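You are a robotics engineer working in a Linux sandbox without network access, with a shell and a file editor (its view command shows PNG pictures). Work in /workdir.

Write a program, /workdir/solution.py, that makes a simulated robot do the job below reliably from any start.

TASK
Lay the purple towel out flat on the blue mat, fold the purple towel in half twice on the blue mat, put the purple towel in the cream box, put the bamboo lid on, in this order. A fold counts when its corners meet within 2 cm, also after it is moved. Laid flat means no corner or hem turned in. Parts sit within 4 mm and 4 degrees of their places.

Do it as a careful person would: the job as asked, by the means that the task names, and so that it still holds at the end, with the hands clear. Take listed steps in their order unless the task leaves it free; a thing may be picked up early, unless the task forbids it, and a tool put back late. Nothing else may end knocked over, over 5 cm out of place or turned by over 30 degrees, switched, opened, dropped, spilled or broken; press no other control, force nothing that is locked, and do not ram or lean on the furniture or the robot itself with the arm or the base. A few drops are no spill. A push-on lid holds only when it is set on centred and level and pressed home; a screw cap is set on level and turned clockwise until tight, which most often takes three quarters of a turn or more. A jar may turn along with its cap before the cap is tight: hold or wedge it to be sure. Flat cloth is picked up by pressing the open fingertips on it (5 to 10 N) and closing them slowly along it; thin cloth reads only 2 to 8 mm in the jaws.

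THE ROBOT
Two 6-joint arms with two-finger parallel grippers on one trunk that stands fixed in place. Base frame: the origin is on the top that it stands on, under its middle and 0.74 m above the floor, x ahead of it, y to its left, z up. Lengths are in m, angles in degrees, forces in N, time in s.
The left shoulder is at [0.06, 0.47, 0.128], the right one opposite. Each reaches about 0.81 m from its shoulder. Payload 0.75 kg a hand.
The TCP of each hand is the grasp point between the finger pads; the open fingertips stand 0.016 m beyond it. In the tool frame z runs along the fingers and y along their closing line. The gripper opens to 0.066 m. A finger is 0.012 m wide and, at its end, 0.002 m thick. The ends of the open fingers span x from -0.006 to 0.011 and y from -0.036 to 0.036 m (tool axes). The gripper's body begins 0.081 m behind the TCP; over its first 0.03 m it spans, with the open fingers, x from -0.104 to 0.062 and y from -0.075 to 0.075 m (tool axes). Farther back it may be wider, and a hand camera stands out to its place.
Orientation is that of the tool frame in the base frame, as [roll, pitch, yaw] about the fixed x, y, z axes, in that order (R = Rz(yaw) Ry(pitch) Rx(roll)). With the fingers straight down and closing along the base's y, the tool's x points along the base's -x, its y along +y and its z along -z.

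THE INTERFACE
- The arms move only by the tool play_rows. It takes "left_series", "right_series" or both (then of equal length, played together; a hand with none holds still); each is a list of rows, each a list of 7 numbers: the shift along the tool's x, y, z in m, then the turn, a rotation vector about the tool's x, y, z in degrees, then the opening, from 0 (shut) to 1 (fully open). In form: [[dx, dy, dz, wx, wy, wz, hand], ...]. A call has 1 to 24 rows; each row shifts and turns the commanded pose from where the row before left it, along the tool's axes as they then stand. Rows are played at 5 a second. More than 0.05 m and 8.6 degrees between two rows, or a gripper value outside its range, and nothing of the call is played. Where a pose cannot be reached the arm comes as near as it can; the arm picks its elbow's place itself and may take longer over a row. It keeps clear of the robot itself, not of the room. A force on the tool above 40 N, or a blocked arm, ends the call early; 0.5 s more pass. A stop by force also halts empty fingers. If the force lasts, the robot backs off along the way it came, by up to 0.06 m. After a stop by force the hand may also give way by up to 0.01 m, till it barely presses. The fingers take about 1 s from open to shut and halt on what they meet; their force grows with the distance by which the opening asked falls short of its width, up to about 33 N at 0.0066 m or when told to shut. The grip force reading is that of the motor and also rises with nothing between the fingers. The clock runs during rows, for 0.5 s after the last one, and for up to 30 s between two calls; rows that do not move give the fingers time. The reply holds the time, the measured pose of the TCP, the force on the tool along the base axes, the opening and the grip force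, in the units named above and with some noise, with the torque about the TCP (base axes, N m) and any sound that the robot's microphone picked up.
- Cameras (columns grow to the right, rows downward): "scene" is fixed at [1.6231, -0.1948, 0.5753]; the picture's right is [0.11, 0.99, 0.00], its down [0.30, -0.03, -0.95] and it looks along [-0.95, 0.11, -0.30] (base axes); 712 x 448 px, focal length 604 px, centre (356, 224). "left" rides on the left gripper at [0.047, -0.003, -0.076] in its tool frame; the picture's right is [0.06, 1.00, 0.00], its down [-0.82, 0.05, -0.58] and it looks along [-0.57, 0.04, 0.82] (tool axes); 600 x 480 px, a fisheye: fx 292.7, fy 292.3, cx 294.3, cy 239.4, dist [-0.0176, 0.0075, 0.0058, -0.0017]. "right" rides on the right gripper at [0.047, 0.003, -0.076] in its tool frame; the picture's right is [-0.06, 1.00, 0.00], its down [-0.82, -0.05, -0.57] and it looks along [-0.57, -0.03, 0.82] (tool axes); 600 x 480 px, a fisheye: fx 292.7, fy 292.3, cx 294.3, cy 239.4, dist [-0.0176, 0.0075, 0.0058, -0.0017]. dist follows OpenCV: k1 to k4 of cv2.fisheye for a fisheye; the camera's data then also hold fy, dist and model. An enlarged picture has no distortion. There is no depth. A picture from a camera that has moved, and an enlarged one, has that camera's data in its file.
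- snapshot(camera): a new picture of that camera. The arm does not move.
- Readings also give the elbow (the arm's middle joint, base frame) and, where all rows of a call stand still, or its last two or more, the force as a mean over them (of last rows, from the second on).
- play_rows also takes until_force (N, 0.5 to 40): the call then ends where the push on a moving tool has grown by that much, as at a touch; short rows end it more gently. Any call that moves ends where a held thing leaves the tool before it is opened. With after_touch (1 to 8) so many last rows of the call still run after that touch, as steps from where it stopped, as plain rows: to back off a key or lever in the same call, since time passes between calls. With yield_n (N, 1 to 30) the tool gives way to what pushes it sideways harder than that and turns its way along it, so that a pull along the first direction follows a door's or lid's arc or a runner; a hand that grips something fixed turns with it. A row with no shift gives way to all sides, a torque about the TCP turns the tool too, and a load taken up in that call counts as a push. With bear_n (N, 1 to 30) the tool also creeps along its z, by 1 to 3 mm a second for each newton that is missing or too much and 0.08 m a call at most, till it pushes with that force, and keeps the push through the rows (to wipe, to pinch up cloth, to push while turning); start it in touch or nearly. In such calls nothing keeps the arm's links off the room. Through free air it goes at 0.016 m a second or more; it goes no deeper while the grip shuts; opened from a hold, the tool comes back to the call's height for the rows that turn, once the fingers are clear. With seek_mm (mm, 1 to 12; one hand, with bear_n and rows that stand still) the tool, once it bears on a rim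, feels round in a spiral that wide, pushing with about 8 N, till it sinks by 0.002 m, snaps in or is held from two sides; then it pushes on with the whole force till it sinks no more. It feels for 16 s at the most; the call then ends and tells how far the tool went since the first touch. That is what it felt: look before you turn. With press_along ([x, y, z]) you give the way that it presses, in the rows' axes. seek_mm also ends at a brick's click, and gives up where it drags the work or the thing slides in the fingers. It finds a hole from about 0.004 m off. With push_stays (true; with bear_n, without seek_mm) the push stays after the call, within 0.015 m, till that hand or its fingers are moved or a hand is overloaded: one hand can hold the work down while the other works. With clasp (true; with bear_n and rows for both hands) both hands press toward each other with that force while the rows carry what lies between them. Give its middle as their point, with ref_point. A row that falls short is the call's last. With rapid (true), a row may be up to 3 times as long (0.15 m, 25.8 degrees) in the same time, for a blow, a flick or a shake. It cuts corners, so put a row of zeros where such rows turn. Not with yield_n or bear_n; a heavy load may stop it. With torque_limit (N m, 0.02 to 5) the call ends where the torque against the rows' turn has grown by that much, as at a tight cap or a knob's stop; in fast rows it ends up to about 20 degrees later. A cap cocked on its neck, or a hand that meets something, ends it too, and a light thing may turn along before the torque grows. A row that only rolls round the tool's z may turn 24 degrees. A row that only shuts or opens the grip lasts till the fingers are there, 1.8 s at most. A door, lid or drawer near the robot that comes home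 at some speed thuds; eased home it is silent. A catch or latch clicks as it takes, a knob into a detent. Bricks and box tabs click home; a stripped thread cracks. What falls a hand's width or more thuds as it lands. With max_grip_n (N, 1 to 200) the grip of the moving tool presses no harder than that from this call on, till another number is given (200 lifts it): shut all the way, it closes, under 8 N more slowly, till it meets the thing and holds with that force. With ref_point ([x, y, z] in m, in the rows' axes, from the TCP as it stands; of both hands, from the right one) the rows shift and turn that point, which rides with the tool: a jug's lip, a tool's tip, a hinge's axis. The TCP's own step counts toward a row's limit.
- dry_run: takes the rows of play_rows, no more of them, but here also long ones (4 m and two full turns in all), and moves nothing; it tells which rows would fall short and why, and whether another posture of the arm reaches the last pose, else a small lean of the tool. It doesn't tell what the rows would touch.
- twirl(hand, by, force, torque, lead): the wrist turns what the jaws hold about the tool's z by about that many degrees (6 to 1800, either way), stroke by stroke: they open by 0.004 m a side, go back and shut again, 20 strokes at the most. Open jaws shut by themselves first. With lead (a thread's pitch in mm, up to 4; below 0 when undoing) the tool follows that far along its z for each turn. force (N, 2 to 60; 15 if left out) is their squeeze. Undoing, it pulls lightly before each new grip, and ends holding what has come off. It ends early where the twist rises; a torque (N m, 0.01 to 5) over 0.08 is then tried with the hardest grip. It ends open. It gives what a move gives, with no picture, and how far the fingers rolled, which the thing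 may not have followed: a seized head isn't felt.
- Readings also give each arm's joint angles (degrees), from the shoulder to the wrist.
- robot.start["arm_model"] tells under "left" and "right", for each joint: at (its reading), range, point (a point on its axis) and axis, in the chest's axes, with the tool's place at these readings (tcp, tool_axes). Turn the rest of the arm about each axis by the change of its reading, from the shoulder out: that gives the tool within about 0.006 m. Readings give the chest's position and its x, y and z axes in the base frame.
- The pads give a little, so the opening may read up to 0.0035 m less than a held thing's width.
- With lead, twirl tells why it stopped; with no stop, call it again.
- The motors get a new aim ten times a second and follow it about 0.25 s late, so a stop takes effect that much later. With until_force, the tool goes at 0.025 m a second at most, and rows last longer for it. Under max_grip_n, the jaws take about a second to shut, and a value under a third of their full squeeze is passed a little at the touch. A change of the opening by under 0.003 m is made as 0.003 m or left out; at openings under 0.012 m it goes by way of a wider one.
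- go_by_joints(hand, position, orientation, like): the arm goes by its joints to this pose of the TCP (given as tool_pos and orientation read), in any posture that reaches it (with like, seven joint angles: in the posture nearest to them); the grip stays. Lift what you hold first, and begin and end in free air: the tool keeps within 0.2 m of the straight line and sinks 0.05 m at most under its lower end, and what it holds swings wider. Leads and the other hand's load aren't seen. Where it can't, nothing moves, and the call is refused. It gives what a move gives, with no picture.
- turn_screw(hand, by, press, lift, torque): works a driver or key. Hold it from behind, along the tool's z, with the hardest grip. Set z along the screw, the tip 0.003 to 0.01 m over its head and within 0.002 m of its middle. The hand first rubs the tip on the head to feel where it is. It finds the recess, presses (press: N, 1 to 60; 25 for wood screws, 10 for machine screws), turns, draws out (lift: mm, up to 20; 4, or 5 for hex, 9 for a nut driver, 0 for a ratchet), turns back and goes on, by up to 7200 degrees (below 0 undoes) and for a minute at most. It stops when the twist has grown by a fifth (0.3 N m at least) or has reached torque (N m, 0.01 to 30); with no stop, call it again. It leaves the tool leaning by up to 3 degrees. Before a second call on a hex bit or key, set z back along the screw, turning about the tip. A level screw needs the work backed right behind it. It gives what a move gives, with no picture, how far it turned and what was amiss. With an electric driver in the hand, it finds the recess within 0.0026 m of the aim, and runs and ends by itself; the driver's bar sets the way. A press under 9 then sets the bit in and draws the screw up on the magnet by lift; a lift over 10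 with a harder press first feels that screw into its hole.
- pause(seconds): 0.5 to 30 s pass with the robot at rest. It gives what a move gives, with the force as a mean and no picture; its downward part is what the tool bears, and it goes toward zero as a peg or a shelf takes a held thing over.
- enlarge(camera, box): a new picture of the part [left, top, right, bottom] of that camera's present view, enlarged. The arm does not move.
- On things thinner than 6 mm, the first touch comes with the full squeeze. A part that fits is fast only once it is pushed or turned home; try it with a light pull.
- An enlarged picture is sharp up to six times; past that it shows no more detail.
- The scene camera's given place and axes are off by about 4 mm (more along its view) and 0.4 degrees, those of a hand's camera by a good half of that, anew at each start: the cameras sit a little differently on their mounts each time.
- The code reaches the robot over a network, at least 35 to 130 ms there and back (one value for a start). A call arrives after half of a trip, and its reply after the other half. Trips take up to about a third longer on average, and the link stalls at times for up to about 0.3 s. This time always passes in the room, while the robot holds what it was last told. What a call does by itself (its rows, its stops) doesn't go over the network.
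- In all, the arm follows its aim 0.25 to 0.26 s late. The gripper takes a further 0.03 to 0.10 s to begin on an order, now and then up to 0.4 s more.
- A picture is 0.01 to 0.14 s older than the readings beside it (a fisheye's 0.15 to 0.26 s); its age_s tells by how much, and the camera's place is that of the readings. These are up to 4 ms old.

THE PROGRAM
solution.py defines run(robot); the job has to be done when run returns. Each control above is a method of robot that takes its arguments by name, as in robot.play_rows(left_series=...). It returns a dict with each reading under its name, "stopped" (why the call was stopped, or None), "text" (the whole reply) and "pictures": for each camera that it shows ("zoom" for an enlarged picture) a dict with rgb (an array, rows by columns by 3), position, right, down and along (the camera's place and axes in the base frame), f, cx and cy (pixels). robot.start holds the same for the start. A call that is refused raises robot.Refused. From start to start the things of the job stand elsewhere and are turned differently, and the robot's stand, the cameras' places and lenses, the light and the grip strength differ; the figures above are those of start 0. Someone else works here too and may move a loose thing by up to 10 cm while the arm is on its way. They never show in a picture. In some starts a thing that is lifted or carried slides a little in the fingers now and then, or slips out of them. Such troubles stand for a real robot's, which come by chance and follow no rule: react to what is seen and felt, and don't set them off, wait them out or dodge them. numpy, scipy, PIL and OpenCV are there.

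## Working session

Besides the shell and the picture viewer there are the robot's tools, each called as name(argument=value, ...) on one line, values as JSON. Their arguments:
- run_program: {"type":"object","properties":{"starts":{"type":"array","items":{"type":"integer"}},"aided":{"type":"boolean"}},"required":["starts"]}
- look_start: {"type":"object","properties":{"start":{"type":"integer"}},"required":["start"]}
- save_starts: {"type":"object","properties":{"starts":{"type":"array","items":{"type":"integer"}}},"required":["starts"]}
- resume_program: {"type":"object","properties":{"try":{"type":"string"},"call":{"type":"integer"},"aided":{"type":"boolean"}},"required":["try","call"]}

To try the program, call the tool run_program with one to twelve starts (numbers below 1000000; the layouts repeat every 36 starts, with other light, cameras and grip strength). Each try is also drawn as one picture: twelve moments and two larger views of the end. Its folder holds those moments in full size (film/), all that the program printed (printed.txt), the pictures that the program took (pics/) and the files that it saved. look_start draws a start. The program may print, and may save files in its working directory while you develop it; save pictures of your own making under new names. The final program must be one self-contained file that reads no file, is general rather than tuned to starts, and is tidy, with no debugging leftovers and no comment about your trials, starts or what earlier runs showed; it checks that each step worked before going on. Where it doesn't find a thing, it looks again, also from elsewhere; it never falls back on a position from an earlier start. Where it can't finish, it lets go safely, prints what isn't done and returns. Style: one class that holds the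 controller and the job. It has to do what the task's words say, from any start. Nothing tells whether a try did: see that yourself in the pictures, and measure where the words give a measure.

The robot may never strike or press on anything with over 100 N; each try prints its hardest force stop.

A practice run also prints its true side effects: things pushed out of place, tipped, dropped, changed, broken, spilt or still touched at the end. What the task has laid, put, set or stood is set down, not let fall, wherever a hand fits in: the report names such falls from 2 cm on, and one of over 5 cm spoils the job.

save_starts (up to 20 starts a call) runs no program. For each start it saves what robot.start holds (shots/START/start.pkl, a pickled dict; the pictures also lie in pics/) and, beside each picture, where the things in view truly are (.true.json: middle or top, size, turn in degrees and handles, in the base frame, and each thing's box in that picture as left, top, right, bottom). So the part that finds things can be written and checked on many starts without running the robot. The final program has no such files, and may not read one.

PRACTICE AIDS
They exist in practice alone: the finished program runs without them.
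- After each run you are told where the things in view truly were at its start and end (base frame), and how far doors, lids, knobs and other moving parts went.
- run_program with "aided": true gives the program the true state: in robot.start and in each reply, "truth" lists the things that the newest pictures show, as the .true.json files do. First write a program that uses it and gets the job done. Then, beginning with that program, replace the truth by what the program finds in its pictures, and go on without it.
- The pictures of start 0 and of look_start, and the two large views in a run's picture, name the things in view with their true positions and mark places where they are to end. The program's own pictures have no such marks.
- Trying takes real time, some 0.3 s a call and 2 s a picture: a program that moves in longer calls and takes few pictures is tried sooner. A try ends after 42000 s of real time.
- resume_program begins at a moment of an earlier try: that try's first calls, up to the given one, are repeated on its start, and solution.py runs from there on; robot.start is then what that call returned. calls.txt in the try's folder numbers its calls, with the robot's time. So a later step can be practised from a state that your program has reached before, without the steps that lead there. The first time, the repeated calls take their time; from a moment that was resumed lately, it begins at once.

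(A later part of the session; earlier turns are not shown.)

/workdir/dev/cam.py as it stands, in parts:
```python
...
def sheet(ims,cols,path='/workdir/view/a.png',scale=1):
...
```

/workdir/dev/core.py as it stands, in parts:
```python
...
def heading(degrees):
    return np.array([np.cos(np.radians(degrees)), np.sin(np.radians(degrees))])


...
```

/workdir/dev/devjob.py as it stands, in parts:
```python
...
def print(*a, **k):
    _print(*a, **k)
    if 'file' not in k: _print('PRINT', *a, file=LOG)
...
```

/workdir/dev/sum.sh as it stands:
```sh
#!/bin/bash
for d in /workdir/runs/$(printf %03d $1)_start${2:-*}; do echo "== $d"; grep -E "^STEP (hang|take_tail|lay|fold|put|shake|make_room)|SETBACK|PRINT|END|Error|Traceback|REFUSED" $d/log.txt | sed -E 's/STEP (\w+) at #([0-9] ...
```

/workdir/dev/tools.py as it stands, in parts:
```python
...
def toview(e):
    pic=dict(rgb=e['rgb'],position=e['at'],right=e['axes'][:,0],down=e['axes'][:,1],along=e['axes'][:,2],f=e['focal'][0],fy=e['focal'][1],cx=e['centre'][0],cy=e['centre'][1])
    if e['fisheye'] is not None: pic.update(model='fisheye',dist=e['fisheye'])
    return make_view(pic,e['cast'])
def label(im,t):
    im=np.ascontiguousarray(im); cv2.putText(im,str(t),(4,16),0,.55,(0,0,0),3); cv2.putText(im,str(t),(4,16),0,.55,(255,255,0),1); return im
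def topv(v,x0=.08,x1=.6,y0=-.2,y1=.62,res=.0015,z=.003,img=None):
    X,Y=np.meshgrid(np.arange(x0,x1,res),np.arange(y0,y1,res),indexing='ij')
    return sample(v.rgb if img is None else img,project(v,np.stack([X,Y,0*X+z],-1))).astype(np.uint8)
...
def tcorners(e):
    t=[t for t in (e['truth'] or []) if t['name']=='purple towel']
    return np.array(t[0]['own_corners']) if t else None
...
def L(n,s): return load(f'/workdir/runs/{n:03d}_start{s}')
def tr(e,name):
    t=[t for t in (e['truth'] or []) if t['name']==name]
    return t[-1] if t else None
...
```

```bash
cd /workdir; ls runs | awk -F_ '{print $1}' | uniq -c | tail -32 | tr '\n' ';'; echo; cat dev/t_all.py; cat dev/x_any.py; cat dev/x_funcs.py; diff dev/job_v9.py dev/job.py; diff dev/core_v9.py dev/core.py
```

```text
      4 046;      1 047;      1 048;      1 049;      1 050;      4 051;      1 052;      4 053;      1 054;      1 055;      1 056;      1 057;      1 058;      4 059;      1 060;      1 061;      1 062;      1 063;      1 064;      4 065;      1 066;      1 067;      1 068;      1 069;      1 070;      1 071;      1 072;      1 073;      1 074;      1 075;      1 076;      4 077;
exec(open('/workdir/dev/t_fold.py').read().split("if __name__")[0])
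import ast
f=lambda a: str((np.asarray(a)*1000).round().astype(int).tolist()).replace(', ',' ')
def table(n,s):
    txt=open(f'/workdir/runs/{n:03d}_start{s}/log.txt').read().split('\n'); gaps=[]
    for l in txt:
        if l.startswith('  GAP'): gaps.append(l[6:].strip())
        m=re.match(r'  MEET (\w+) (\d) sides (\[.*?\]) (\[.*?\]) corners (\[\[.*\]\])',l)
        if not m: continue
        P=np.array(ast.literal_eval(m.group(5))); sides=ast.literal_eval(m.group(3))
        if m.group(2)=='1':
            o=np.argsort(P[:,1]); R,Lf=P[o[:2]],P[o[2:]]; R=R[np.argsort(R[:,2])]; Lf=Lf[np.argsort(Lf[:,2])]
            al=unit(R[0,:2]-Lf[0,:2]); M=np.array([al,-across(al)])
            print(n,s,'F1',m.group(1),'B-A (right,over): left',f(M@(Lf[1]-Lf[0])[:2]),'right',f(M@(R[1]-R[0])[:2]),f(sides),gaps)
        else:
            P=P[np.argsort(P[:,2])]; inbox=P[0,1]<-0.15 and sides[0]<sides[1]
            if inbox:
                yaw=[x for x in txt if 'MOVED?' in x and '(' in x][-1]; yaw=float(re.findall(r'\], (-?[\d.]+)\)\]',yaw)[-1]); w=-heading(wrap(yaw-90,180) if abs(wrap(yaw,180))>45 else wrap(yaw,180))
            else: w=np.array([0,1.])
            M=np.array([w,across(w)])
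            print(n,s,'  BOX' if inbox else ' F2',m.group(1),'(in,out)',f((P[1:,:2]-P[0,:2])@M.T),'z',f(P[:,2]),'spread',round(1000*np.linalg.norm(P[:,None,:2]-P[:,:2],axis=-1).max()),f(sides),gaps)
        gaps=[]
for n in sys.argv[1:]:
    for d in runs(n): table(int(n),int(d.split('start')[1]))

def experiment(j):
    global CAP
    CAP = 3000
    import json
    k = int(open('/workdir/dev/k.txt').read()); open('/workdir/dev/k.txt', 'w').write(str(k + 1))
    plan = json.load(open('/workdir/dev/plan.json'))[k]; print('VARIANT', plan)
    st, args = pickle.load(open('/workdir/runs/' + plan[0] + '.pkl', 'rb')); vars(j).update(st); j.mat_doubt = np.zeros((6, 6))
    for th in j.robot.truth or []: j.robot.known[th['name']] = th
    ORD = []; Z = []; f = lambda a: str((np.asarray(a) * 1000).round().astype(int).tolist()).replace(', ', ' ')
    def true():
        c = np.array(j.robot.known['purple towel']['own_corners'])
        if not ORD: ORD.extend(np.argsort(c[:, 2]))
        return c[ORD]
    def rep(tag, way, hand='right'):
        c = true(); R = np.array([[way[0], way[1], 0], [-way[1], way[0], 0], [0, 0, 1]]); t = j.robot.known['purple towel']
        print(tag, f"o{j.reading[hand + '_opening']*1000:.1f}", 'tip', f(j.pose(hand)[:3]), 'bottom', f(c[0]), 'rel', f((c[1:] - c[0]) @ R.T), 'top', t['top_z'], 'spread', round(1000 * np.linalg.norm(c[:, None, :2] - c[:, :2], axis=-1).max()))
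    def shot(tag, hand='right'):
        Z.append((tag, j.picture(hand).rgb)); pickle.dump(Z, open('zoom.pkl', 'wb'))
    space = globals() | locals()
    exec(open('/workdir/dev/x_funcs.py').read(), space)
    exec(plan[1], space)
way = args[0] if isinstance(args[0], np.ndarray) else None
def press(force=5):
    j.play({'right': [[*j.pose('right'), STACK_HELD / FULL_OPENING]] * 5}, bear_n=force); rep('down', way)
def opening(o=FULL_OPENING, t=7, **k):
    j.let_down('right', way, STACK_HELD, (o, t), **k); rep('open', way)
def leave(stages, o=FULL_OPENING):
    """stages: (out, side, rise, opening, tilt) of the inner fingertip"""
    pin = j.inner_tip('right', o)
    j.play({'right': [pinning(pin + [*(-out * way + side * across(way)), rise], way, oo, t) for out, side, rise, oo, t in stages]}); rep('left', way)
def up():
    j.move({'right': [j.pose('right') + [0, 0, 0.06, 0, 0, 0]]}); rep('END', way); shot('end')
def fold2(inset=0.05, height=0.026, end=(0.04, -10), lengthwise=0.033, aside=0.004, tilt=-6, grip=EDGE_GRIP, bite=EDGE_BITE):
    towel = args[0]; self = j; W = np.array([0, 1.0])
    near_right, near_left, far_left, far_right = quad_of(towel)[0]
    c = np.array(j.robot.known['purple towel']['own_corners']); o = np.argsort(c[:, 1]); ORD.extend([*o[:2][np.argsort(c[o[:2], 2])], *o[2:][np.argsort(-c[o[2:], 2])]])
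    along = unit(near_right + far_right - near_left - far_left)
    outward, yaw = across(along), bearing(across(along)); W = -along
    start = near_left + inset * unit(far_left - near_left) + bite * along
    room = -depth_in(self.box, near_right + np.outer([0.03, 0.09], outward)).max()
    draw = np.clip(STACK_ROOM - room, 0, 0.08)
    self.pinch(towel, {"left": (start, yaw)}, grip, 2, tilt); print('lifted', f(true()[2:] - j.pose('left')[:3])); shot('lifted', 'left')
    corner = near_right - (0.018 + draw) * along
    if draw > 0:
        start = start - draw * along
        self.move({"left": [posture("left", start, 0.04, yaw)]})
    goal = corner + (inset + aside) * outward - lengthwise * along
    self.move({"left": [posture("left", start + share * (goal - start), h, yaw) for share, h in ((0.12, 0.06), (0.3, 0.11), (0.62, 0.12))]})
    goal += corner_near(self.look("left"), corner, 2 * LAYER) - corner
    self.move({"left": [posture("left", goal - back * along, h, yaw) for back, h in ((0.04, 0.1), (0.015, 0.075), (0.004, 0.05))]})
    self.settle({"left": posture("left", goal, height, yaw)}); print('down', f(true()[2:] - j.pose('left')[:3])); rep('down', W, 'left'); shot('down', 'left')
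    self.let_down("left", -along, 0.006, end); rep('open', W, 'left'); shot('open', 'left')
    self.move({"left": [self.pose("left") + [*ahead * along, rise, 0, 0, 0] for ahead, rise in ((0, 0.012), (0.015, 0.05))]}); rep('END', W, 'left')
    self.move({"left": [self.pose("left") + [0.02, 0.06, 0.1, 0, 0, 0]]}); shot('end', 'left')
513c513,515
<         """Fold the far edge onto the near one, with a hand at either corner."""
---
>         """Fold the far edge onto the near one, with a hand at either corner.
> 
>         The upper layer is set a little to the right, since the next fold pushes its left end out."""
526,527c528,529
<         offsets = {hand: (hem - self.overreach[0]) * outward + (0.0125 + side * EDGE_INSET) * along
<                    for hand, side, hem in zip(HANDS, (1, -1), (HELD_HEM - 0.003, HELD_HEM - 0.008))}
---
>         offsets = {hand: (HELD_HEM - 0.007 - self.overreach[0]) * outward + (FOLD_SHIFT + side * (EDGE_INSET - 0.001)) * along
>                    for hand, side in zip(HANDS, (1, -1))}
556c558
<         goal = corner + (FOLD_INSET + 0.004) * outward + (self.overreach[1] - 0.0355) * along
---
>         goal = corner + (FOLD_INSET - 0.003) * outward + (self.overreach[1] - 0.029) * along
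562,564c564,565
<         self.settle({"left": posture("left", goal, 0.026, yaw)})
<         self.let_down("left", -along, 0.006, (0.04, -10))
<         self.move({"left": [self.pose("left") + [*ahead * along, rise, 0, 0, 0] for ahead, rise in ((0, 0.012), (0.015, 0.05))]})
---
>         self.settle({"left": posture("left", goal, 0.036, yaw)})
>         self.let_down("left", -along, 0.006, 0)
570,573c571,574
<     def let_down(self, hand, inward, held, end, **options):
<         """Open to an end (opening, tilt): the inner finger stays on the cloth while the outer one lets its edge down."""
<         pin = self.inner_tip(hand, held)
<         stages = np.linspace((held, self.pose(hand)[4:] @ inward), end, 11)[1:]
---
>     def let_down(self, hand, inward, held, tilt):
>         """Open about the inner fingertip, so that the outer one lets the held edge down, and lift off outward."""
>         pin, opening = self.inner_tip(hand, held), held + 0.033
>         stages = np.linspace((held, self.pose(hand)[4:] @ inward), (opening, tilt), 11)[1:]
575c576,579
<         self.play({hand: [pinning(pin, inward, *stage) for stage in stages]}, **options)
---
>         self.play({hand: [pinning(pin, inward, *stage) for stage in stages]})
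>         pin = self.inner_tip(hand, opening)
>         self.play({hand: [pinning(pin + [*-out * inward, rise], inward, opening + 0.6 * out, tilt * (1 - 30 * out))
>                           for out, rise in ((0.002, 0.004), (0.006, 0.012), (0.012, 0.03), (0.012, 0.06))]})
598,602c602
<         """Let go with the inner finger pressing on the layers, so that the outer one does not drag them apart."""
<         self.play({"right": [[*self.pose("right"), STACK_HELD / FULL_OPENING]] * 5}, bear_n=5)
<         self.let_down("right", inward, STACK_HELD, (FULL_OPENING, 7), bear_n=5)
<         pin = self.inner_tip("right", FULL_OPENING)
<         self.move({"right": [pinning(pin + [0, 0, rise], inward, FULL_OPENING, 2) for rise in (0.003, 0.06)]})
---
>         self.let_down("right", inward, STACK_HELD, 13)
713c713
<             if abs(self.pose("right")[2] - height) < 0.005:
---
>             if -0.01 < self.pose("right")[2] - height < 0.005:
32c32
< FOLD_INSET, STACK_INSET, STACK_SKEW = 0.05, 0.035, 9
---
> FOLD_SHIFT, FOLD_INSET, STACK_INSET, STACK_SKEW = 0.0105, 0.025, 0.035, 9
```

```bash
cd /workdir; python dev/t_all.py 46 51 53 59 65 77 2>&1 | cut -c1-220; for n in 51 53 59 65 77; do dev/sum.sh $n; done
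```

```text
51 10 F1 True B-A (right,over): left [13 -4] right [6 -5] [396 140 391 134] []
51 10  F2 True (in,out) [[-5 -2] [-18 0] [-13 1]] z [3 8 14 24] spread 18 [195 144 188 142] []
51 10   BOX True (in,out) [[-6 -3] [-11 -1] [-4 4]] z [8 13 19 27] spread 11 [149 188 149 195] []
51 15 F1 True B-A (right,over): left [8 2] right [6 -3] [395 141 390 135] []
51 34 F1 True B-A (right,over): left [5 0] right [5 -2] [394 140 390 138] []
51 34  F2 True (in,out) [[-5 3] [-19 2] [-6 1]] z [3 9 15 25] spread 19 [198 140 187 139] []
51 34   BOX True (in,out) [[-7 3] [-8 10] [6 15]] z [8 12 16 26] spread 17 [144 186 137 189] []
51 35 F1 True B-A (right,over): left [11 -1] right [9 -2] [396 143 391 136] []
51 35  F2 True (in,out) [[-7 -1] [-9 -6] [4 0]] z [4 11 16 20] spread 14 [192 142 185 142] []
51 35   BOX True (in,out) [[-12 -9] [-10 -9] [6 6]] z [9 14 20 23] spread 23 [145 190 147 184] []
53 37 F1 True B-A (right,over): left [11 0] right [9 0] [396 141 390 138] ['[-2.2, 12.4] 12.6', '[-4.0, -2.6] 4.7']
53 37  F2 True (in,out) [[-8 2] [-13 0] [-7 0]] z [3 9 14 27] spread 13 [192 141 184 144] ['[-2.4, 6.2] 6.7']
53 37   BOX False (in,out) [[13 6] [12 5] [17 6]] z [8 13 19 29] spread 18 [147 178 141 180] ['[-1.8, 21.2] 21.3']
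53 38 F1 True B-A (right,over): left [12 1] right [8 -2] [395 140 391 136] ['[-1.7, 12.8] 12.9', '[1.8, -4.4] 4.7']
53 38  F2 False (in,out) [[-6 -1] [-1 -9] [11 -17]] z [3 11 17 32] spread 23 [189 139 174 148] ['[6.7, 17.4] 18.6']
53 39 F1 True B-A (right,over): left [11 0] right [8 0] [395 140 394 136] ['[-6.2, 13.0] 14.4', '[-8.2, -1.3] 8.3']
53 39  F2 True (in,out) [[-8 4] [-9 2] [1 -7]] z [3 10 16 30] spread 14 [189 143 182 138] ['[4.6, 9.4] 10.5']
53 39   BOX False (in,out) [[-8 2] [7 7] [16 4]] z [8 17 19 29] spread 24 [144 186 135 199] ['[-2.9, 28.8] 28.9']
59 40 F1 True B-A (right,over): left [17 2] right [13 -4] [399 140 389 136] ['[-1.2, 15.4] 15.5', '[-1.2, -5.6] 5.7']
59 40  F2 False (in,out) [[-9 0] [-3 1] [7 -11]] z [4 10 16 25] spread 19 [191 139 190 138] ['[3.3, 20.4] 20.6']
59 41 F1 True B-A (right,over): left [11 2] right [10 2] [392 140 389 142] ['[-2.9, 11.6] 11.9', '[-2.5, -4.0] 4.7']
59 41  F2 True (in,out) [[-8 4] [-17 2] [-11 1]] z [3 9 14 24] spread 17 [194 143 190 142] ['[-1.2, 7.2] 7.3']
59 41   BOX True (in,out) [[-9 -1] [-2 8] [1 3]] z [8 13 18 27] spread 11 [146 183 138 187] ['[-5.5, 13.6] 14.7']
59 42 F1 True B-A (right,over): left [13 2] right [10 -4] [397 140 391 132] ['[-2.7, 14.4] 14.6', '[-1.3, -5.2] 5.4']
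59 42  F2 True (in,out) [[-8 1] [-15 8] [-6 -2]] z [3 9 13 24] spread 17 [193 144 187 142] ['[2.6, 10.9] 11.2']
59 42   BOX True (in,out) [[-5 -12] [-3 -22] [9 5]] z [8 11 15 24] spread 30 [146 182 138 179] ['[-8.4, 15.9] 18.0']
59 43 F1 True B-A (right,over): left [12 1] right [10 -4] [404 139 388 136] ['[-3.3, 12.7] 13.1', '[-1.2, -5.7] 5.8']
59 43  F2 True (in,out) [[-8 -1] [-13 0] [-3 -2]] z [3 9 14 25] spread 13 [193 143 186 140] ['[-1.9, 11.0] 11.1']
59 43   BOX True (in,out) [[9 10] [4 14] [11 12]] z [8 16 19 36] spread 16 [145 184 135 181] ['[1.3, 13.1] 13.2']
65 44 F1 True B-A (right,over): left [14 -1] right [8 -3] [397 140 387 134] ['[2.3, 13.8] 14.0', '[-6.0, -3.3] 6.9']
65 44  F2 True (in,out) [[-5 0] [0 -1] [7 -1]] z [4 10 15 21] spread 12 [189 141 182 144] ['[-3.1, 12.1] 12.5']
Traceback (most recent call last):
  File "/workdir/dev/t_all.py", line 24, in <module>
    for d in runs(n): table(int(n),int(d.split('start')[1]))
                      ~~~~~^^^^^^^^^^^^^^^^^^^^^^^^^^^^^^^^^
  File "/workdir/dev/t_all.py", line 18, in table
    yaw=[x for x in txt if 'MOVED?' in x and '(' in x][-1]; yaw=float(re.findall(r'\], (-?[\d.]+)\)\]',yaw)[-1]); w=-heading(wrap(yaw-90,180) if abs(wrap(yaw,180))>45 else wrap(yaw,180))
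                                                                      ~~~~~~~~~~~~~~~~~~~~~~~~~~~~~~~~~~~~~^^^^
IndexError: list index out of range
== /workdir/runs/051_start10
make_room#12 hang_by_tip#26 take_tail#37 lay_by_diagonal#47 lay_out#59 fold_across#78 fold_along#107 put_in_box#134 put_lid_on#165 PRINT The job is done. END 267.0 
== /workdir/runs/051_start15
make_room#12 hang_by_tip#38 take_tail#49 lay_by_diagonal#59 lay_out#71 lay_out#90 lay_out#109 fold_across#131 fold_along#161 shake_out#186 hang_by_tip#201 take_tail#214 lay_by_diagonal#226 lay_out#238 SETBACK in lay_out: stopped in row 6 (right hand): the force on the tool passed its limit at 40 N (the reading SETBACK in spread: stopped in row 6 (right hand): the force on the tool passed its limit at 40 N (the readings PRINT Trying again: stopped in row 6 (right hand): the force on the tool passed its limit at 40 N (the reading PRINT While clearing the hands: stopped in row 3 (right hand): the arm was blocked; the commanded pose is now  PRINT While clearing the hands: stopped in row 1 (right hand): the arm was blocked; the commanded pose is now  SETBACK in survey: stopped in row 4 (right hand): the arm was blocked; the commanded pose is now the measured  PRINT Trying again: stopped in row 4 (right hand): the arm was blocked; the commanded pose is now the measured PRINT While clearing the hands: stopped in row 2 (right hand): the force on the tool passed its limit at 40 N  SETBACK in survey: stopped in row 10 (right hand): the arm was blocked; the commanded pose is now the measured PRINT Trying again: stopped in row 10 (right hand): the arm was blocked; the commanded pose is now the measure PRINT While clearing the hands: stopped in row 3 (right hand): the arm was blocked; the commanded pose is now  SETBACK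 in survey: stopped in row 2 (right hand): the arm was blocked; the commanded pose is now the measured  PRINT Trying again: stopped in row 2 (right hand): the arm was blocked; the commanded pose is now the measured PRINT While clearing the hands: stopped in row 3 (right hand): the arm was blocked; the commanded pose is now  SETBACK in survey: stopped in row 2 (right hand): the force on the tool passed its limit at 40 N (the readings PRINT Trying again: stopped in row 2 (right hand): the force on the tool passed its limit at 40 N (the reading PRINT While clearing the hands: stopped in row 2 (right hand): the force on the tool passed its limit at 40 N  SETBACK in survey: stopped in row 2 (right hand): the force on the tool passed its limit at 40 N (the readings PRINT Trying again: stopped in row 2 (right hand): the force on the tool passed its limit at 40 N (the reading PRINT While clearing the hands: stopped in row 3 (right hand): the arm was blocked; the commanded pose is now  SETBACK in survey: stopped in row 3 (right hand): the arm was blocked; the commanded pose is now the measured  PRINT Trying again: stopped in row 3 (right hand): the arm was blocked; the commanded pose is now the measured PRINT While clearing the hands: stopped in row 2 (right hand): the force on the tool passed its limit at 40 N  SETBACK in survey: stopped in row 2 (right hand): the force on the tool passed its limit at 40 N (the readings PRINT Trying again: stopped in row 2 (right hand): the force on the tool passed its limit at 40 N (the reading PRINT While clearing the hands: stopped in row 2 (right hand): the force on the tool passed its limit at 40 N  SETBACK in survey: stopped in row 3 (right hand): the arm was blocked; the commanded pose is now the measured  PRINT Trying again: stopped in row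 3 (right hand): the arm was blocked; the commanded pose is now the measured PRINT While clearing the hands: stopped in row 3 (right hand): the arm was blocked; the commanded pose is now  SETBACK in survey: stopped in row 4 (right hand): the arm was blocked; the commanded pose is now the measured  PRINT Trying again: stopped in row 4 (right hand): the arm was blocked; the commanded pose is now the measured PRINT While clearing the hands: stopped in row 2 (right hand): the force on the tool passed its limit at 40 N  SETBACK in survey: stopped in row 2 (right hand): the force on the tool passed its limit at 40 N (the readings PRINT Trying again: stopped in row 2 (right hand): the force on the tool passed its limit at 40 N (the reading PRINT While clearing the hands: stopped in row 3 (right hand): the arm was blocked; the commanded pose is now  SETBACK in survey: stopped in row 2 (right hand): the force on the tool passed its limit at 40 N (the readings PRINT Trying again: stopped in row 2 (right hand): the force on the tool passed its limit at 40 N (the reading PRINT While clearing the hands: stopped in row 4 (right hand): the arm was blocked; the commanded pose is now  SETBACK in survey: stopped in row 2 (right hand): the force on the tool passed its limit at 40 N (the readings PRINT Trying again: stopped in row 2 (right hand): the force on the tool passed its limit at 40 N (the reading PRINT While clearing the hands: stopped in row 2 (right hand): the force on the tool passed its limit at 40 N  SETBACK in survey: stopped in row 3 (right hand): the arm was blocked; the commanded pose is now the measured  PRINT Trying again: stopped in row 3 (right hand): the arm was blocked; the commanded pose is now the measured PRINT While clearing the hands: stopped in row 3 (right hand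): the arm was blocked; the commanded pose is now  SETBACK in survey: stopped in row 4 (right hand): the force on the tool passed its limit at 40 N (the readings PRINT Trying again: stopped in row 4 (right hand): the force on the tool passed its limit at 40 N (the reading PRINT While clearing the hands: stopped in row 3 (right hand): the arm was blocked; the commanded pose is now  SETBACK in survey: stopped in row 3 (right hand): the arm was blocked; the commanded pose is now the measured  PRINT Trying again: stopped in row 3 (right hand): the arm was blocked; the commanded pose is now the measured PRINT While clearing the hands: stopped in row 4 (right hand): the arm was blocked; the commanded pose is now  SETBACK in survey: stopped in row 4 (right hand): the arm was blocked; the commanded pose is now the measured  PRINT Trying again: stopped in row 4 (right hand): the arm was blocked; the commanded pose is now the measured PRINT While clearing the hands: stopped in row 2 (right hand): the force on the tool passed its limit at 40 N  SETBACK in survey: stopped in row 5 (right hand): the arm was blocked; the commanded pose is now the measured  PRINT Trying again: stopped in row 5 (right hand): the arm was blocked; the commanded pose is now the measured PRINT While clearing the hands: stopped in row 3 (right hand): the arm was blocked; the commanded pose is now  SETBACK in survey: stopped in row 3 (right hand): the arm was blocked; the commanded pose is now the measured  PRINT Trying again: stopped in row 3 (right hand): the arm was blocked; the commanded pose is now the measured PRINT While clearing the hands: stopped in row 3 (right hand): the arm was blocked; the commanded pose is now  SETBACK in survey: stopped in row 4 (right hand): the arm was blocked; the commanded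 pose is now the measured  PRINT Trying again: stopped in row 4 (right hand): the arm was blocked; the commanded pose is now the measured PRINT While clearing the hands: stopped in row 3 (right hand): the arm was blocked; the commanded pose is now  SETBACK in survey: stopped in row 4 (right hand): the arm was blocked; the commanded pose is now the measured  PRINT Trying again: stopped in row 4 (right hand): the arm was blocked; the commanded pose is now the measured PRINT While clearing the hands: stopped in row 4 (right hand): the arm was blocked; the commanded pose is now  SETBACK in survey: stopped in row 4 (right hand): the force on the tool passed its limit at 40 N (the readings PRINT Trying again: stopped in row 4 (right hand): the force on the tool passed its limit at 40 N (the reading PRINT While clearing the hands: stopped in row 2 (right hand): the arm was blocked; the commanded pose is now  SETBACK in survey: stopped in row 3 (right hand): the force on the tool passed its limit at 40 N (the readings PRINT Trying again: stopped in row 3 (right hand): the force on the tool passed its limit at 40 N (the reading PRINT While clearing the hands: stopped in row 3 (right hand): the arm was blocked; the commanded pose is now  SETBACK in survey: stopped in row 4 (right hand): the force on the tool passed its limit at 40 N (the readings PRINT Trying again: stopped in row 4 (right hand): the force on the tool passed its limit at 40 N (the reading PRINT While clearing the hands: stopped in row 3 (right hand): the arm was blocked; the commanded pose is now  SETBACK in survey: stopped in row 3 (right hand): the arm was blocked; the commanded pose is now the measured  PRINT Trying again: stopped in row 3 (right hand): the arm was blocked; the commanded pose is now the measured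 PRINT While clearing the hands: stopped in row 4 (right hand): the arm was blocked; the commanded pose is now  SETBACK in survey: stopped in row 3 (right hand): the arm was blocked; the commanded pose is now the measured  PRINT Trying again: stopped in row 3 (right hand): the arm was blocked; the commanded pose is now the measured PRINT While clearing the hands: stopped in row 4 (right hand): the arm was blocked; the commanded pose is now  SETBACK in survey: stopped in row 4 (right hand): the arm was blocked; the commanded pose is now the measured  PRINT Trying again: stopped in row 4 (right hand): the arm was blocked; the commanded pose is now the measured PRINT While clearing the hands: stopped in row 2 (right hand): the force on the tool passed its limit at 40 N  SETBACK in survey: stopped in row 4 (right hand): the arm was blocked; the commanded pose is now the measured  PRINT Trying again: stopped in row 4 (right hand): the arm was blocked; the commanded pose is now the measured PRINT While clearing the hands: stopped in row 3 (right hand): the arm was blocked; the commanded pose is now  SETBACK in survey: stopped in row 4 (right hand): the arm was blocked; the commanded pose is now the measured  PRINT Trying again: stopped in row 4 (right hand): the arm was blocked; the commanded pose is now the measured PRINT While clearing the hands: stopped in row 3 (right hand): the arm was blocked; the commanded pose is now  SETBACK in survey: stopped in row 4 (right hand): the arm was blocked; the commanded pose is now the measured  PRINT Trying again: stopped in row 4 (right hand): the arm was blocked; the commanded pose is now the measured PRINT While clearing the hands: stopped in row 3 (right hand): the arm was blocked; the commanded pose is now  SETBACK in survey: stopped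 in row 5 (right hand): the arm was blocked; the commanded pose is now the measured  PRINT Trying again: stopped in row 5 (right hand): the arm was blocked; the commanded pose is now the measured PRINT While clearing the hands: stopped in row 4 (right hand): the arm was blocked; the commanded pose is now  SETBACK in survey: stopped in row 4 (right hand): the arm was blocked; the commanded pose is now the measured  PRINT Trying again: stopped in row 4 (right hand): the arm was blocked; the commanded pose is now the measured PRINT While clearing the hands: stopped in row 2 (right hand): the force on the tool passed its limit at 40 N  SETBACK in survey: stopped in row 3 (right hand): the arm was blocked; the commanded pose is now the measured  PRINT Trying again: stopped in row 3 (right hand): the arm was blocked; the commanded pose is now the measured PRINT While clearing the hands: stopped in row 4 (right hand): the arm was blocked; the commanded pose is now  SETBACK in survey: stopped in row 4 (right hand): the arm was blocked; the commanded pose is now the measured  PRINT Trying again: stopped in row 4 (right hand): the arm was blocked; the commanded pose is now the measured PRINT While clearing the hands: stopped in row 3 (right hand): the arm was blocked; the commanded pose is now  SETBACK in survey: stopped in row 2 (right hand): the force on the tool passed its limit at 40 N (the readings PRINT Trying again: stopped in row 2 (right hand): the force on the tool passed its limit at 40 N (the reading PRINT While clearing the hands: stopped in row 2 (right hand): the force on the tool passed its limit at 40 N  SETBACK in survey: stopped in row 3 (right hand): the arm was blocked; the commanded pose is now the measured  PRINT Trying again: stopped in row 3 (right hand):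 the arm was blocked; the commanded pose is now the measured PRINT While clearing the hands: stopped in row 1 (right hand): the force on the tool passed its limit at 40 N  SETBACK in survey: stopped in row 4 (right hand): the arm was blocked; the commanded pose is now the measured  PRINT Trying again: stopped in row 4 (right hand): the arm was blocked; the commanded pose is now the measured PRINT While clearing the hands: stopped in row 2 (right hand): the force on the tool passed its limit at 40 N  SETBACK in survey: stopped in row 4 (right hand): the arm was blocked; the commanded pose is now the measured  PRINT Trying again: stopped in row 4 (right hand): the arm was blocked; the commanded pose is now the measured Traceback (most recent call last): Traceback (most recent call last): END 521.1 
== /workdir/runs/051_start34
make_room#12 hang_by_tip#16 take_tail#27 lay_by_diagonal#38 lay_out#50 lay_out#71 fold_across#90 fold_along#120 put_in_box#148 put_lid_on#178 PRINT The job is done. END 278.5 
== /workdir/runs/051_start35
make_room#12 hang_by_tip#23 take_tail#36 lay_by_diagonal#48 lay_out#63 lay_out#84 fold_across#106 fold_along#135 put_in_box#162 put_lid_on#194 PRINT The job is done. END 313.5 
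== /workdir/runs/053_start36
make_room#9 hang_by_tip#13 take_tail#24 lay_by_diagonal#35 lay_out#47 hang_by_tip#69 take_tail#80 lay_by_diagonal#92 hang_by_tip#104 take_tail#116 lay_by_diagonal#127 lay_out#139 lay_out#158 lay_out#177 lay_out#196 hang_by_tip#215 take_tail#226 lay_by_diagonal#238 lay_out#250 lay_out#271 fold_across#290 Traceback (most recent call last): END 520.3 
== /workdir/runs/053_start37
make_room#9 hang_by_tip#16 take_tail#27 lay_by_diagonal#38 lay_out#50 lay_out#71 fold_across#91 fold_along#121 put_in_box#148 SETBACK in put_in_box: the folds came apart in the box PRINT Trying again: the folds came apart in the box. shake_out#185 hang_by_tip#199 take_tail#211 lay_by_diagonal#222 lay_out#234 hang_by_tip#254 take_tail#265 lay_by_diagonal#278 lay_out#290 lay_out#309 Traceback (most recent call last): END 521.2 
== /workdir/runs/053_start38
make_room#12 hang_by_tip#16 take_tail#27 lay_by_diagonal#38 lay_out#50 hang_by_tip#71 take_tail#82 lay_by_diagonal#93 lay_out#105 lay_out#125 hang_by_tip#144 take_tail#157 lay_by_diagonal#170 lay_out#182 lay_out#203 fold_across#224 fold_along#253 shake_out#280 hang_by_tip#294 take_tail#305 Traceback (most recent call last): END 521.1 
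== /workdir/runs/053_start39
make_room#9 hang_by_tip#16 take_tail#27 lay_by_diagonal#38 lay_out#50 hang_by_tip#69 take_tail#80 lay_by_diagonal#93 lay_out#105 lay_out#125 hang_by_tip#144 take_tail#155 lay_by_diagonal#167 lay_out#179 lay_out#201 fold_across#222 fold_along#250 put_in_box#278 SETBACK in put_in_box: the folds came apart in the box PRINT Trying again: the folds came apart in the box. shake_out#316 SETBACK in shake_out: the load slipped out of the fingers SETBACK in spread: the load slipped out of the fingers PRINT Trying again: the load slipped out of the fingers. shake_out#326 Traceback (most recent call last): END 526.0 
== /workdir/runs/059_start40
make_room#12 hang_by_tip#22 take_tail#33 lay_by_diagonal#45 lay_out#57 fold_across#76 fold_along#104 shake_out#132 hang_by_tip#146 SETBACK in hang_by_tip: the towel did not hang by a corner SETBACK in spread: the towel did not hang by a corner PRINT Trying again: the towel did not hang by a corner. shake_out#168 SETBACK in shake_out: the load slipped out of the fingers SETBACK in spread: the load slipped out of the fingers PRINT Trying again: the load slipped out of the fingers. hang_by_tip#178 take_tail#190 lay_by_diagonal#201 lay_out#213 hang_by_tip#232 take_tail#243 lay_by_diagonal#255 lay_out#267 hang_by_tip#286 Traceback (most recent call last): END 432.1 
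== /workdir/runs/059_start41
make_room#12 hang_by_tip#28 take_tail#39 lay_by_diagonal#51 lay_out#63 lay_out#83 make_room#104 fold_across#109 fold_along#139 put_in_box#165 put_lid_on#196 PRINT The job is done. END 283.8 
== /workdir/runs/059_start42
make_room#12 hang_by_tip#26 take_tail#39 lay_by_diagonal#50 lay_out#62 lay_out#83 fold_across#104 fold_along#134 put_in_box#162 put_lid_on#193 SETBACK in put_lid_on: the box was moved PRINT Trying again: the box was moved. put_lid_back#215 put_lid_on#220 SETBACK in put_lid_on: the box was moved PRINT Trying again: the box was moved. put_lid_back#239 put_lid_on#244 SETBACK in put_lid_on: the box was moved PRINT Trying again: the box was moved. put_lid_back#265 put_lid_on#270 SETBACK in put_lid_on: the box was moved PRINT Trying again: the box was moved. put_lid_back#289 put_lid_on#294 SETBACK in put_lid_on: the box was moved PRINT Trying again: the box was moved. put_lid_back#313 PRINT Stopped: the lid does not go on. PRINT Not done: put the lid on. END 397.9 
== /workdir/runs/059_start43
make_room#12 hang_by_tip#26 take_tail#37 lay_by_diagonal#49 lay_out#61 lay_out#80 fold_across#100 fold_along#130 put_in_box#163 put_lid_on#195 PRINT The job is done. END 302.4 
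== /workdir/runs/065_start44
make_room#9 hang_by_tip#19 take_tail#30 lay_by_diagonal#41 lay_out#53 lay_out#72 lay_out#93 fold_across#112 fold_along#142 put_in_box#169 SETBACK in put_in_box: the folds came apart in the box PRINT Trying again: the folds came apart in the box. shake_out#207 hang_by_tip#221 take_tail#234 lay_by_diagonal#244 hang_by_tip#256 take_tail#267 lay_by_diagonal#285 lay_out#297 fold_across#316 fold_along#345 shake_out#373 hang_by_tip#387 take_tail#400 lay_by_diagonal#411 lay_out#423 Traceback (most recent call last): END 641.0 
== /workdir/runs/065_start45
make_room#12 hang_by_tip#19 take_tail#30 lay_by_diagonal#40 lay_out#52 lay_out#72 lay_out#93 fold_across#112 fold_along#141 put_in_box#169 put_lid_on#201 SETBACK in grip_knob: the fingers missed the knob SETBACK in put_lid_on: the fingers missed the knob PRINT Trying again: the fingers missed the knob. put_lid_on#219 SETBACK in work_in: the lid does not find its seat SETBACK in put_lid_on: the lid does not find its seat PRINT Trying again: the lid does not find its seat. put_lid_back#257 put_lid_on#262 PRINT The job is done. END 398.9 
== /workdir/runs/065_start46
make_room#12 hang_by_tip#23 take_tail#34 lay_by_diagonal#44 lay_out#56 lay_out#77 fold_across#98 fold_along#129 put_in_box#162 SETBACK in put_in_box: the folds came apart in the box PRINT Trying again: the folds came apart in the box. shake_out#201 hang_by_tip#215 SETBACK in hang_by_tip: the towel did not hang by a corner SETBACK in spread: the towel did not hang by a corner PRINT Trying again: the towel did not hang by a corner. shake_out#239 SETBACK in shake_out: the load slipped out of the fingers SETBACK in spread: the load slipped out of the fingers PRINT Trying again: the load slipped out of the fingers. hang_by_tip#251 take_tail#266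 lay_by_diagonal#279 lay_out#291 lay_out#312 lay_out#331 fold_across#350 fold_along#379 put_in_box#411 Traceback (most recent call last): END 640.9 
== /workdir/runs/065_start47
make_room#12 hang_by_tip#35 take_tail#46 lay_by_diagonal#59 lay_out#71 fold_across#90 fold_along#118 shake_out#145 hang_by_tip#163 take_tail#175 lay_by_diagonal#188 lay_out#200 lay_out#219 lay_out#240 fold_across#261 shake_out#290 hang_by_tip#304 take_tail#317 lay_by_diagonal#328 hang_by_tip#340 take_tail#351 lay_by_diagonal#363 hang_by_tip#375 take_tail#388 lay_by_diagonal#398 hang_by_tip#410 take_tail#421 lay_by_diagonal#431 Traceback (most recent call last): END 640.8 
== /workdir/runs/077_start48
make_room#12 hang_by_tip#19 take_tail#30 lay_by_diagonal#40 lay_out#52 fold_across#71 fold_along#101 put_in_box#126 put_lid_on#157 SETBACK in put_lid_on: the load slipped out of the fingers PRINT Trying again: the load slipped out of the fingers. PRINT Trying again: the box or the lid is not in sight. PRINT Trying again: the box or the lid is not in sight. PRINT Trying again: the box or the lid is not in sight. PRINT Trying again: the box or the lid is not in sight. PRINT Trying again: the box or the lid is not in sight. PRINT Stopped: the lid does not go on. PRINT Not done: put the lid on. END 349.9 
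== /workdir/runs/077_start49
make_room#12 hang_by_tip#16 take_tail#27 lay_by_diagonal#37 lay_out#49 lay_out#70 lay_out#91 fold_across#110 fold_along#139 shake_out#165 hang_by_tip#179 take_tail#191 lay_by_diagonal#204 lay_out#216 SETBACK in lay_out: the load slipped out of the fingers SETBACK in spread: the load slipped out of the fingers PRINT Trying again: the load slipped out of the fingers. PRINT While clearing the hands: the load slipped out of the fingers. hang_by_tip#235 take_tail#248 lay_by_diagonal#260 lay_out#272 lay_out#294 fold_across#315 shake_out#341 hang_by_tip#356 SETBACK in hang_by_tip: the towel is not where it was SETBACK in spread: the towel is not where it was PRINT Trying again: the towel is not where it was. hang_by_tip#367 take_tail#380 lay_by_diagonal#392 hang_by_tip#404 take_tail#415 lay_by_diagonal#426 Traceback (most recent call last): END 641.5 
== /workdir/runs/077_start50
make_room#12 hang_by_tip#19 take_tail#30 lay_by_diagonal#40 lay_out#52 fold_across#71 fold_along#100 put_in_box#127 SETBACK in put_in_box: the folds came apart in the box PRINT Trying again: the folds came apart in the box. shake_out#164 hang_by_tip#178 SETBACK in hang_by_tip: the towel is not where it was SETBACK in spread: the towel is not where it was PRINT Trying again: the towel is not where it was. hang_by_tip#189 take_tail#200 lay_by_diagonal#212 lay_out#224 hang_by_tip#245 take_tail#256 lay_by_diagonal#267 lay_out#279 hang_by_tip#300 take_tail#312 lay_by_diagonal#322 lay_out#334 lay_out#353 fold_across#372 shake_out#400 hang_by_tip#414 SETBACK in hang_by_tip: the towel is not where it was SETBACK in spread: the towel is not where it was PRINT Trying again: the towel is not where it was. hang_by_tip#425 take_tail#437 Traceback (most recent call last): END 640.4 
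== /workdir/runs/077_start51
make_room#12 hang_by_tip#26 take_tail#37 lay_by_diagonal#47 lay_out#59 fold_across#80 fold_along#110 put_in_box#137 put_lid_on#167 PRINT The job is done. END 263.8 
```

```bash
cd /workdir; python - <<'E'
exec(open('dev/tools.py').read())
V,C=L(77,51)
for t in V[-1]['truth']: print(t)
for e in V[::-1]:
    t=tr(e,'purple towel')
    if t: print(t); break
E
sed -i 's/if inbox:/if inbox and any("MOVED?" in x and "(" in x for x in txt):/' dev/t_all.py; sed -i "s/yaw=\[x for x in txt if 'MOVED?' in x and '(' in x\]\[-1\]; yaw=float(re.findall(r'\\\\\], (-?\[\\\\d.\]+)\\\\)\\\\\]',yaw)\[-1\]);/XX/" dev/t_all.py; python - <<'E'
s=open('/workdir/dev/t_all.py').read()
import re
a=s.index('            if inbox and'); b=s.index('            else: w=np.array')
s=s[:a]+'''            if inbox:
                yaw=float(re.findall(r"BOX \\[[^,]*,[^,]*,[^,]*, (-?[\\d.]+)",'\\n'.join(txt))[-1]); w=-heading(yaw)
'''+s[b:]
open('/workdir/dev/t_all.py','w').write(s)
E
python dev/t_all.py 65 77 2>&1 | cut -c1-200
```

```text
{'name': 'purple towel', 'centre': [0.291, -0.233, 0.021], 'corners': [[0.356, -0.331, 0.018], [0.393, -0.202, 0.008], [0.236, -0.127, 0.015], [0.18, -0.264, 0.026]], 'top_z': 0.043, 'own_corners': [[0.352, -0.325, 0.015], [0.356, -0.331, 0.018], [0.34, -0.323, 0.034], [0.339, -0.31, 0.017]], 'lies_open': 0.24}
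{'name': 'blue mat', 'top': [0.385, 0.105, 0.0], 'size': [0.46, 0.37], 'yaw': 90.0}
{'name': 'cream box', 'top': [0.306, -0.241, 0.005], 'size': [0.184, 0.234], 'yaw': 70.0}
{'name': 'cream box', 'centre': [0.306, -0.241, 0.028], 'size': [0.198, 0.248, 0.055], 'yaw': 70.0, 'tilt': 0, 'foot_top_z': [0.0, 0.055]}
{'name': 'bamboo lid', 'centre': [0.308, -0.24, 0.065], 'size': [0.198, 0.248, 0.034], 'yaw': 70.0, 'tilt': 0, 'foot_top_z': [0.048, 0.082]}
{'name': 'lamp tube board', 'centre': [0.245, -0.31, -0.183], 'size': [0.28, 0.29, 0.024], 'yaw': 90.0, 'tilt': 0, 'foot_top_z': [-0.195, -0.171]}
{'name': 'purple towel', 'centre': [0.291, -0.233, 0.021], 'corners': [[0.356, -0.331, 0.018], [0.393, -0.202, 0.008], [0.236, -0.127, 0.015], [0.18, -0.264, 0.026]], 'top_z': 0.043, 'own_corners': [[0.352, -0.325, 0.015], [0.356, -0.331, 0.018], [0.34, -0.323, 0.034], [0.339, -0.31, 0.017]], 'lies_open': 0.24}
65 44 F1 True B-A (right,over): left [14 -1] right [8 -3] [397 140 387 134] ['[2.3, 13.8] 14.0', '[-6.0, -3.3] 6.9']
65 44  F2 True (in,out) [[-5 0] [0 -1] [7 -1]] z [4 10 15 21] spread 12 [189 141 182 144] ['[-3.1, 12.1] 12.5']
65 44   BOX False (in,out) [[-2 5] [5 7] [21 12]] z [8 13 20 26] spread 25 [147 179 131 181] ['[-6.7, 23.2] 24.1']
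65 44 F1 True B-A (right,over): left [16 2] right [15 -5] [401 142 387 136] ['[-2.5, 16.1] 16.3', '[-4.5, -2.6] 5.2']
65 44  F2 False (in,out) [[-12 -3] [-10 -3] [11 -21]] z [3 8 16 44] spread 29 [192 139 181 145] ['[6.2, 28.3] 29.0']
65 45 F1 True B-A (right,over): left [13 1] right [11 -4] [400 139 386 138] ['[-7.4, 13.5] 15.4', '[-2.1, -5.1] 5.5']
65 45  F2 True (in,out) [[-7 -1] [-7 -4] [6 -13]] z [3 9 16 26] spread 18 [188 142 187 139] ['[7.9, 13.0] 15.2']
65 45   BOX True (in,out) [[-5 2] [-6 4] [7 -1]] z [8 11 17 36] spread 14 [141 174 134 183] ['[5.6, 19.1] 19.9']
65 46 F1 True B-A (right,over): left [18 -1] right [12 -4] [398 141 386 135] ['[-0.1, 17.9] 17.9', '[0.2, -5.5] 5.5']
65 46  F2 True (in,out) [[-6 -2] [-6 -5] [7 0]] z [4 10 15 20] spread 14 [187 137 185 138] ['[-4.5, 13.8] 14.5']
65 46 F1 True B-A (right,over): left [14 1] right [13 -2] [400 137 392 136] ['[-7.2, 15.5] 17.1', '[-1.1, -3.8] 3.9']
65 46  F2 True (in,out) [[-11 0] [-10 -1] [-7 -2]] z [3 10 16 25] spread 11 [189 140 188 138] ['[-0.6, 3.7] 3.7']
65 47 F1 True B-A (right,over): left [13 -1] right [11 -4] [399 141 389 135] ['[-1.8, 15.8] 15.9', '[-1.1, -5.0] 5.1']
65 47  F2 False (in,out) [[-7 0] [-7 -9] [5 -16]] z [7 13 18 24] spread 20 [188 145 183 136] ['[15.2, 11.2] 18.9']
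65 47 F1 False B-A (right,over): left [15 4] right [13 -6] [397 138 384 138] ['[-8.3, 16.7] 18.7']
77 48 F1 True B-A (right,over): left [1 -5] right [-4 -6] [390 137 387 139] ['[5.3, 0.3] 5.4', '[1.2, -1.7] 2.1']
77 48  F2 True (in,out) [[4 -2] [8 2] [-7 -2]] z [4 10 20 21] spread 16 [193 139 176 134] ['[-5.8, 15.0] 16.1']
77 48   BOX True (in,out) [[10 5] [-1 1] [15 12]] z [9 13 14 24] spread 19 [144 180 124 186] ['[-9.4, 19.0] 21.2']
77 49 F1 True B-A (right,over): left [9 7] right [7 -4] [394 143 388 137] ['[-8.5, 11.6] 14.4', '[-1.7, -4.8] 5.1']
77 49  F2 False (in,out) [[-3 -1] [-7 6] [12 -2]] z [3 10 16 22] spread 21 [194 135 184 140] ['[9.3, 18.5] 20.7']
77 50 F1 True B-A (right,over): left [10 4] right [9 -4] [395 145 389 136] ['[-6.8, 11.7] 13.5', '[0.6, -9.1] 9.1']
77 50  F2 True (in,out) [[-6 1] [-13 5] [4 2]] z [3 9 14 28] spread 17 [192 139 187 140] ['[-1.3, 15.0] 15.0']
77 50   BOX False (in,out) [[20 3] [14 9] [25 10]] z [9 14 16 36] spread 27 [141 173 134 177] ['[-7.5, 27.7] 28.7']
77 50 F1 False B-A (right,over): left [14 9] right [14 -2] [396 142 389 138] ['[-13.3, 15.1] 20.1']
77 51 F1 True B-A (right,over): left [10 4] right [9 -2] [397 142 390 135] ['[-8.1, 12.0] 14.5', '[-5.4, -3.4] 6.3']
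77 51  F2 True (in,out) [[-8 2] [-11 9] [4 -2]] z [3 10 17 20] spread 19 [191 138 181 144] ['[8.4, 14.0] 16.3']
77 51   BOX True (in,out) [[17 -10] [-5 5] [13 3]] z [15 17 18 34] spread 26 [143 174 126 182] ['[5.9, 19.1] 20.0']
```

```bash
cd /workdir; cat dev/t_rel.py; cat dev/t_ib.py | head -30; python - <<'E'
exec(open('dev/tools.py').read())
ims=[]
for n,s in ((77,48),(77,50),(77,51),(65,44),(59,41),(59,43)):
    V,C=L(n,s)
    idx=[i for i,e in enumerate(V) if e['step']=='find_box' and e['name']=='right' and tcorners(e) is not None and tcorners(e)[0,1]<-0.15 and tcorners(e)[0,0]>0.28 and np.ptp(tcorners(e)[:,0])<0.05]
    e=V[idx[0]]; v=toview(e)
    im=topv(v,x0=.12,x1=.46,y0=-.42,y1=-.08,res=.0007,z=.02)
    g=im.astype(np.float32); g=np.clip((g-60)*1.5,0,255).astype(np.uint8)
    ims.append(label(g[::-1,::-1],f'{n}/{s}'))
sheet(ims,3)
E
```

```text
exec(open('/workdir/dev/t_fold.py').read().split("if __name__")[0])
def rel(n,s):
    V,C=L(n,s); S=steps(n,s); f=lambda a: str((np.asarray(a)*1000).round().astype(int).tolist()).replace(', ',' ')
    for k,(nm,a) in enumerate(S):
        if nm!='scoop': continue
        b=next((x for m,x in S[k+1:] if m in ('survey','put_lid_on','recover','find_box')),len(C)); O=None; seen=False
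        print('--',n,s,a)
        for i in range(a,min(b,len(C))):
            c=C[i]; P=corners(c)
            if c[0]!='play_rows' or P is None or 'right_series' not in c[1]: continue
            if O is None: O=np.argsort(P[:,2])
            seen|=c[2]['right_opening']<0.06
            if (not seen and (C[i+1][0]!='play_rows' or C[i+1][2]['right_opening']>0.06)) or (tip(c,'right')[2]>0.11 and c[2]['right_opening']<0.06 and tip(c,'right')[2]<0.2) or (0.03<tip(c,'right')[2]<0.11 and c[2]['right_opening']<0.06): continue
            P=P[O]; tcp,ax=read_pose(c[2],'right'); e=error_model('right',tcp,ax)@c[2]['offsets']['right']; ax=rotation(e[3:])@ax
            w=unit(ax[:2,1]); R=np.array([[w[0],w[1],0],[-w[1],w[0],0],[0,0,1]])
            print(i+1,f"o{c[2]['right_opening']*1000:.1f} tilt {np.degrees(np.arcsin(ax[2,1])):.0f} tip{f(tip(c,'right'))} bottom-tip(in,side,z){f((P[0]-tip(c,'right'))@R.T)} rel{f((P[1:]-P[0])@R.T)} spread {1000*np.linalg.norm(P[:,None,:2]-P[:,:2],axis=-1).max():.0f}")
if __name__=='__main__':
    for n in sys.argv[1:]:
        for d in runs(n): rel(int(n),int(d.split('start')[1]))
exec(open('/workdir/dev/tools.py').read())
ims=[]
for a in sys.argv[1:]:
    n,s=map(int,a.split('/')); V,C=L(n,s); N=pickle.load(open(f'/workdir/runs/{n:03d}_start{s}/notes.pkl','rb'))
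    for kind,call,nv,towel,arg in N:
        if kind!='meet' or arg[1]!=2: continue
        e=V[nv]; v=toview(e); q=quad_of(towel)[0]; c=q.mean(0); inbox=arg[0]['right']==3
        top=topv(toview(V[nv-2] if inbox else V[nv-1]),c[0]-.13,c[0]+.13,c[1]-.13,c[1]+.13,.00065,.022)
        k=q[arg[0]['right']]; near=topv(v,k[0]-.08,k[0]+.08,k[1]-.08,k[1]+.08,.0004,.022)
        P=tcorners(e); t=next(t for t in (tr(x,'blue mat') for x in V) if t); off=V[-1]['mat'][:2]-np.array(t['top'][:2])
        near=np.ascontiguousarray(near)
        if P is not None:
            for i,p in enumerate(P[np.argsort(P[:,2])]):
                w=on_level(v,project(v,np.r_[p[:2]+off,p[2]]),.022); cv2.circle(near,(int((w[1]-k[1]+.08)/.0004),int((w[0]-k[0]+.08)/.0004)),3,[(255,0,0),(255,160,0),(0,200,0),(0,255,255)][i],-1)
        ims+=[label(cv2.resize(top,(400,400)),f'{a} #{call}'),cv2.resize(near,(400,400))]
sheet(ims,4)
```

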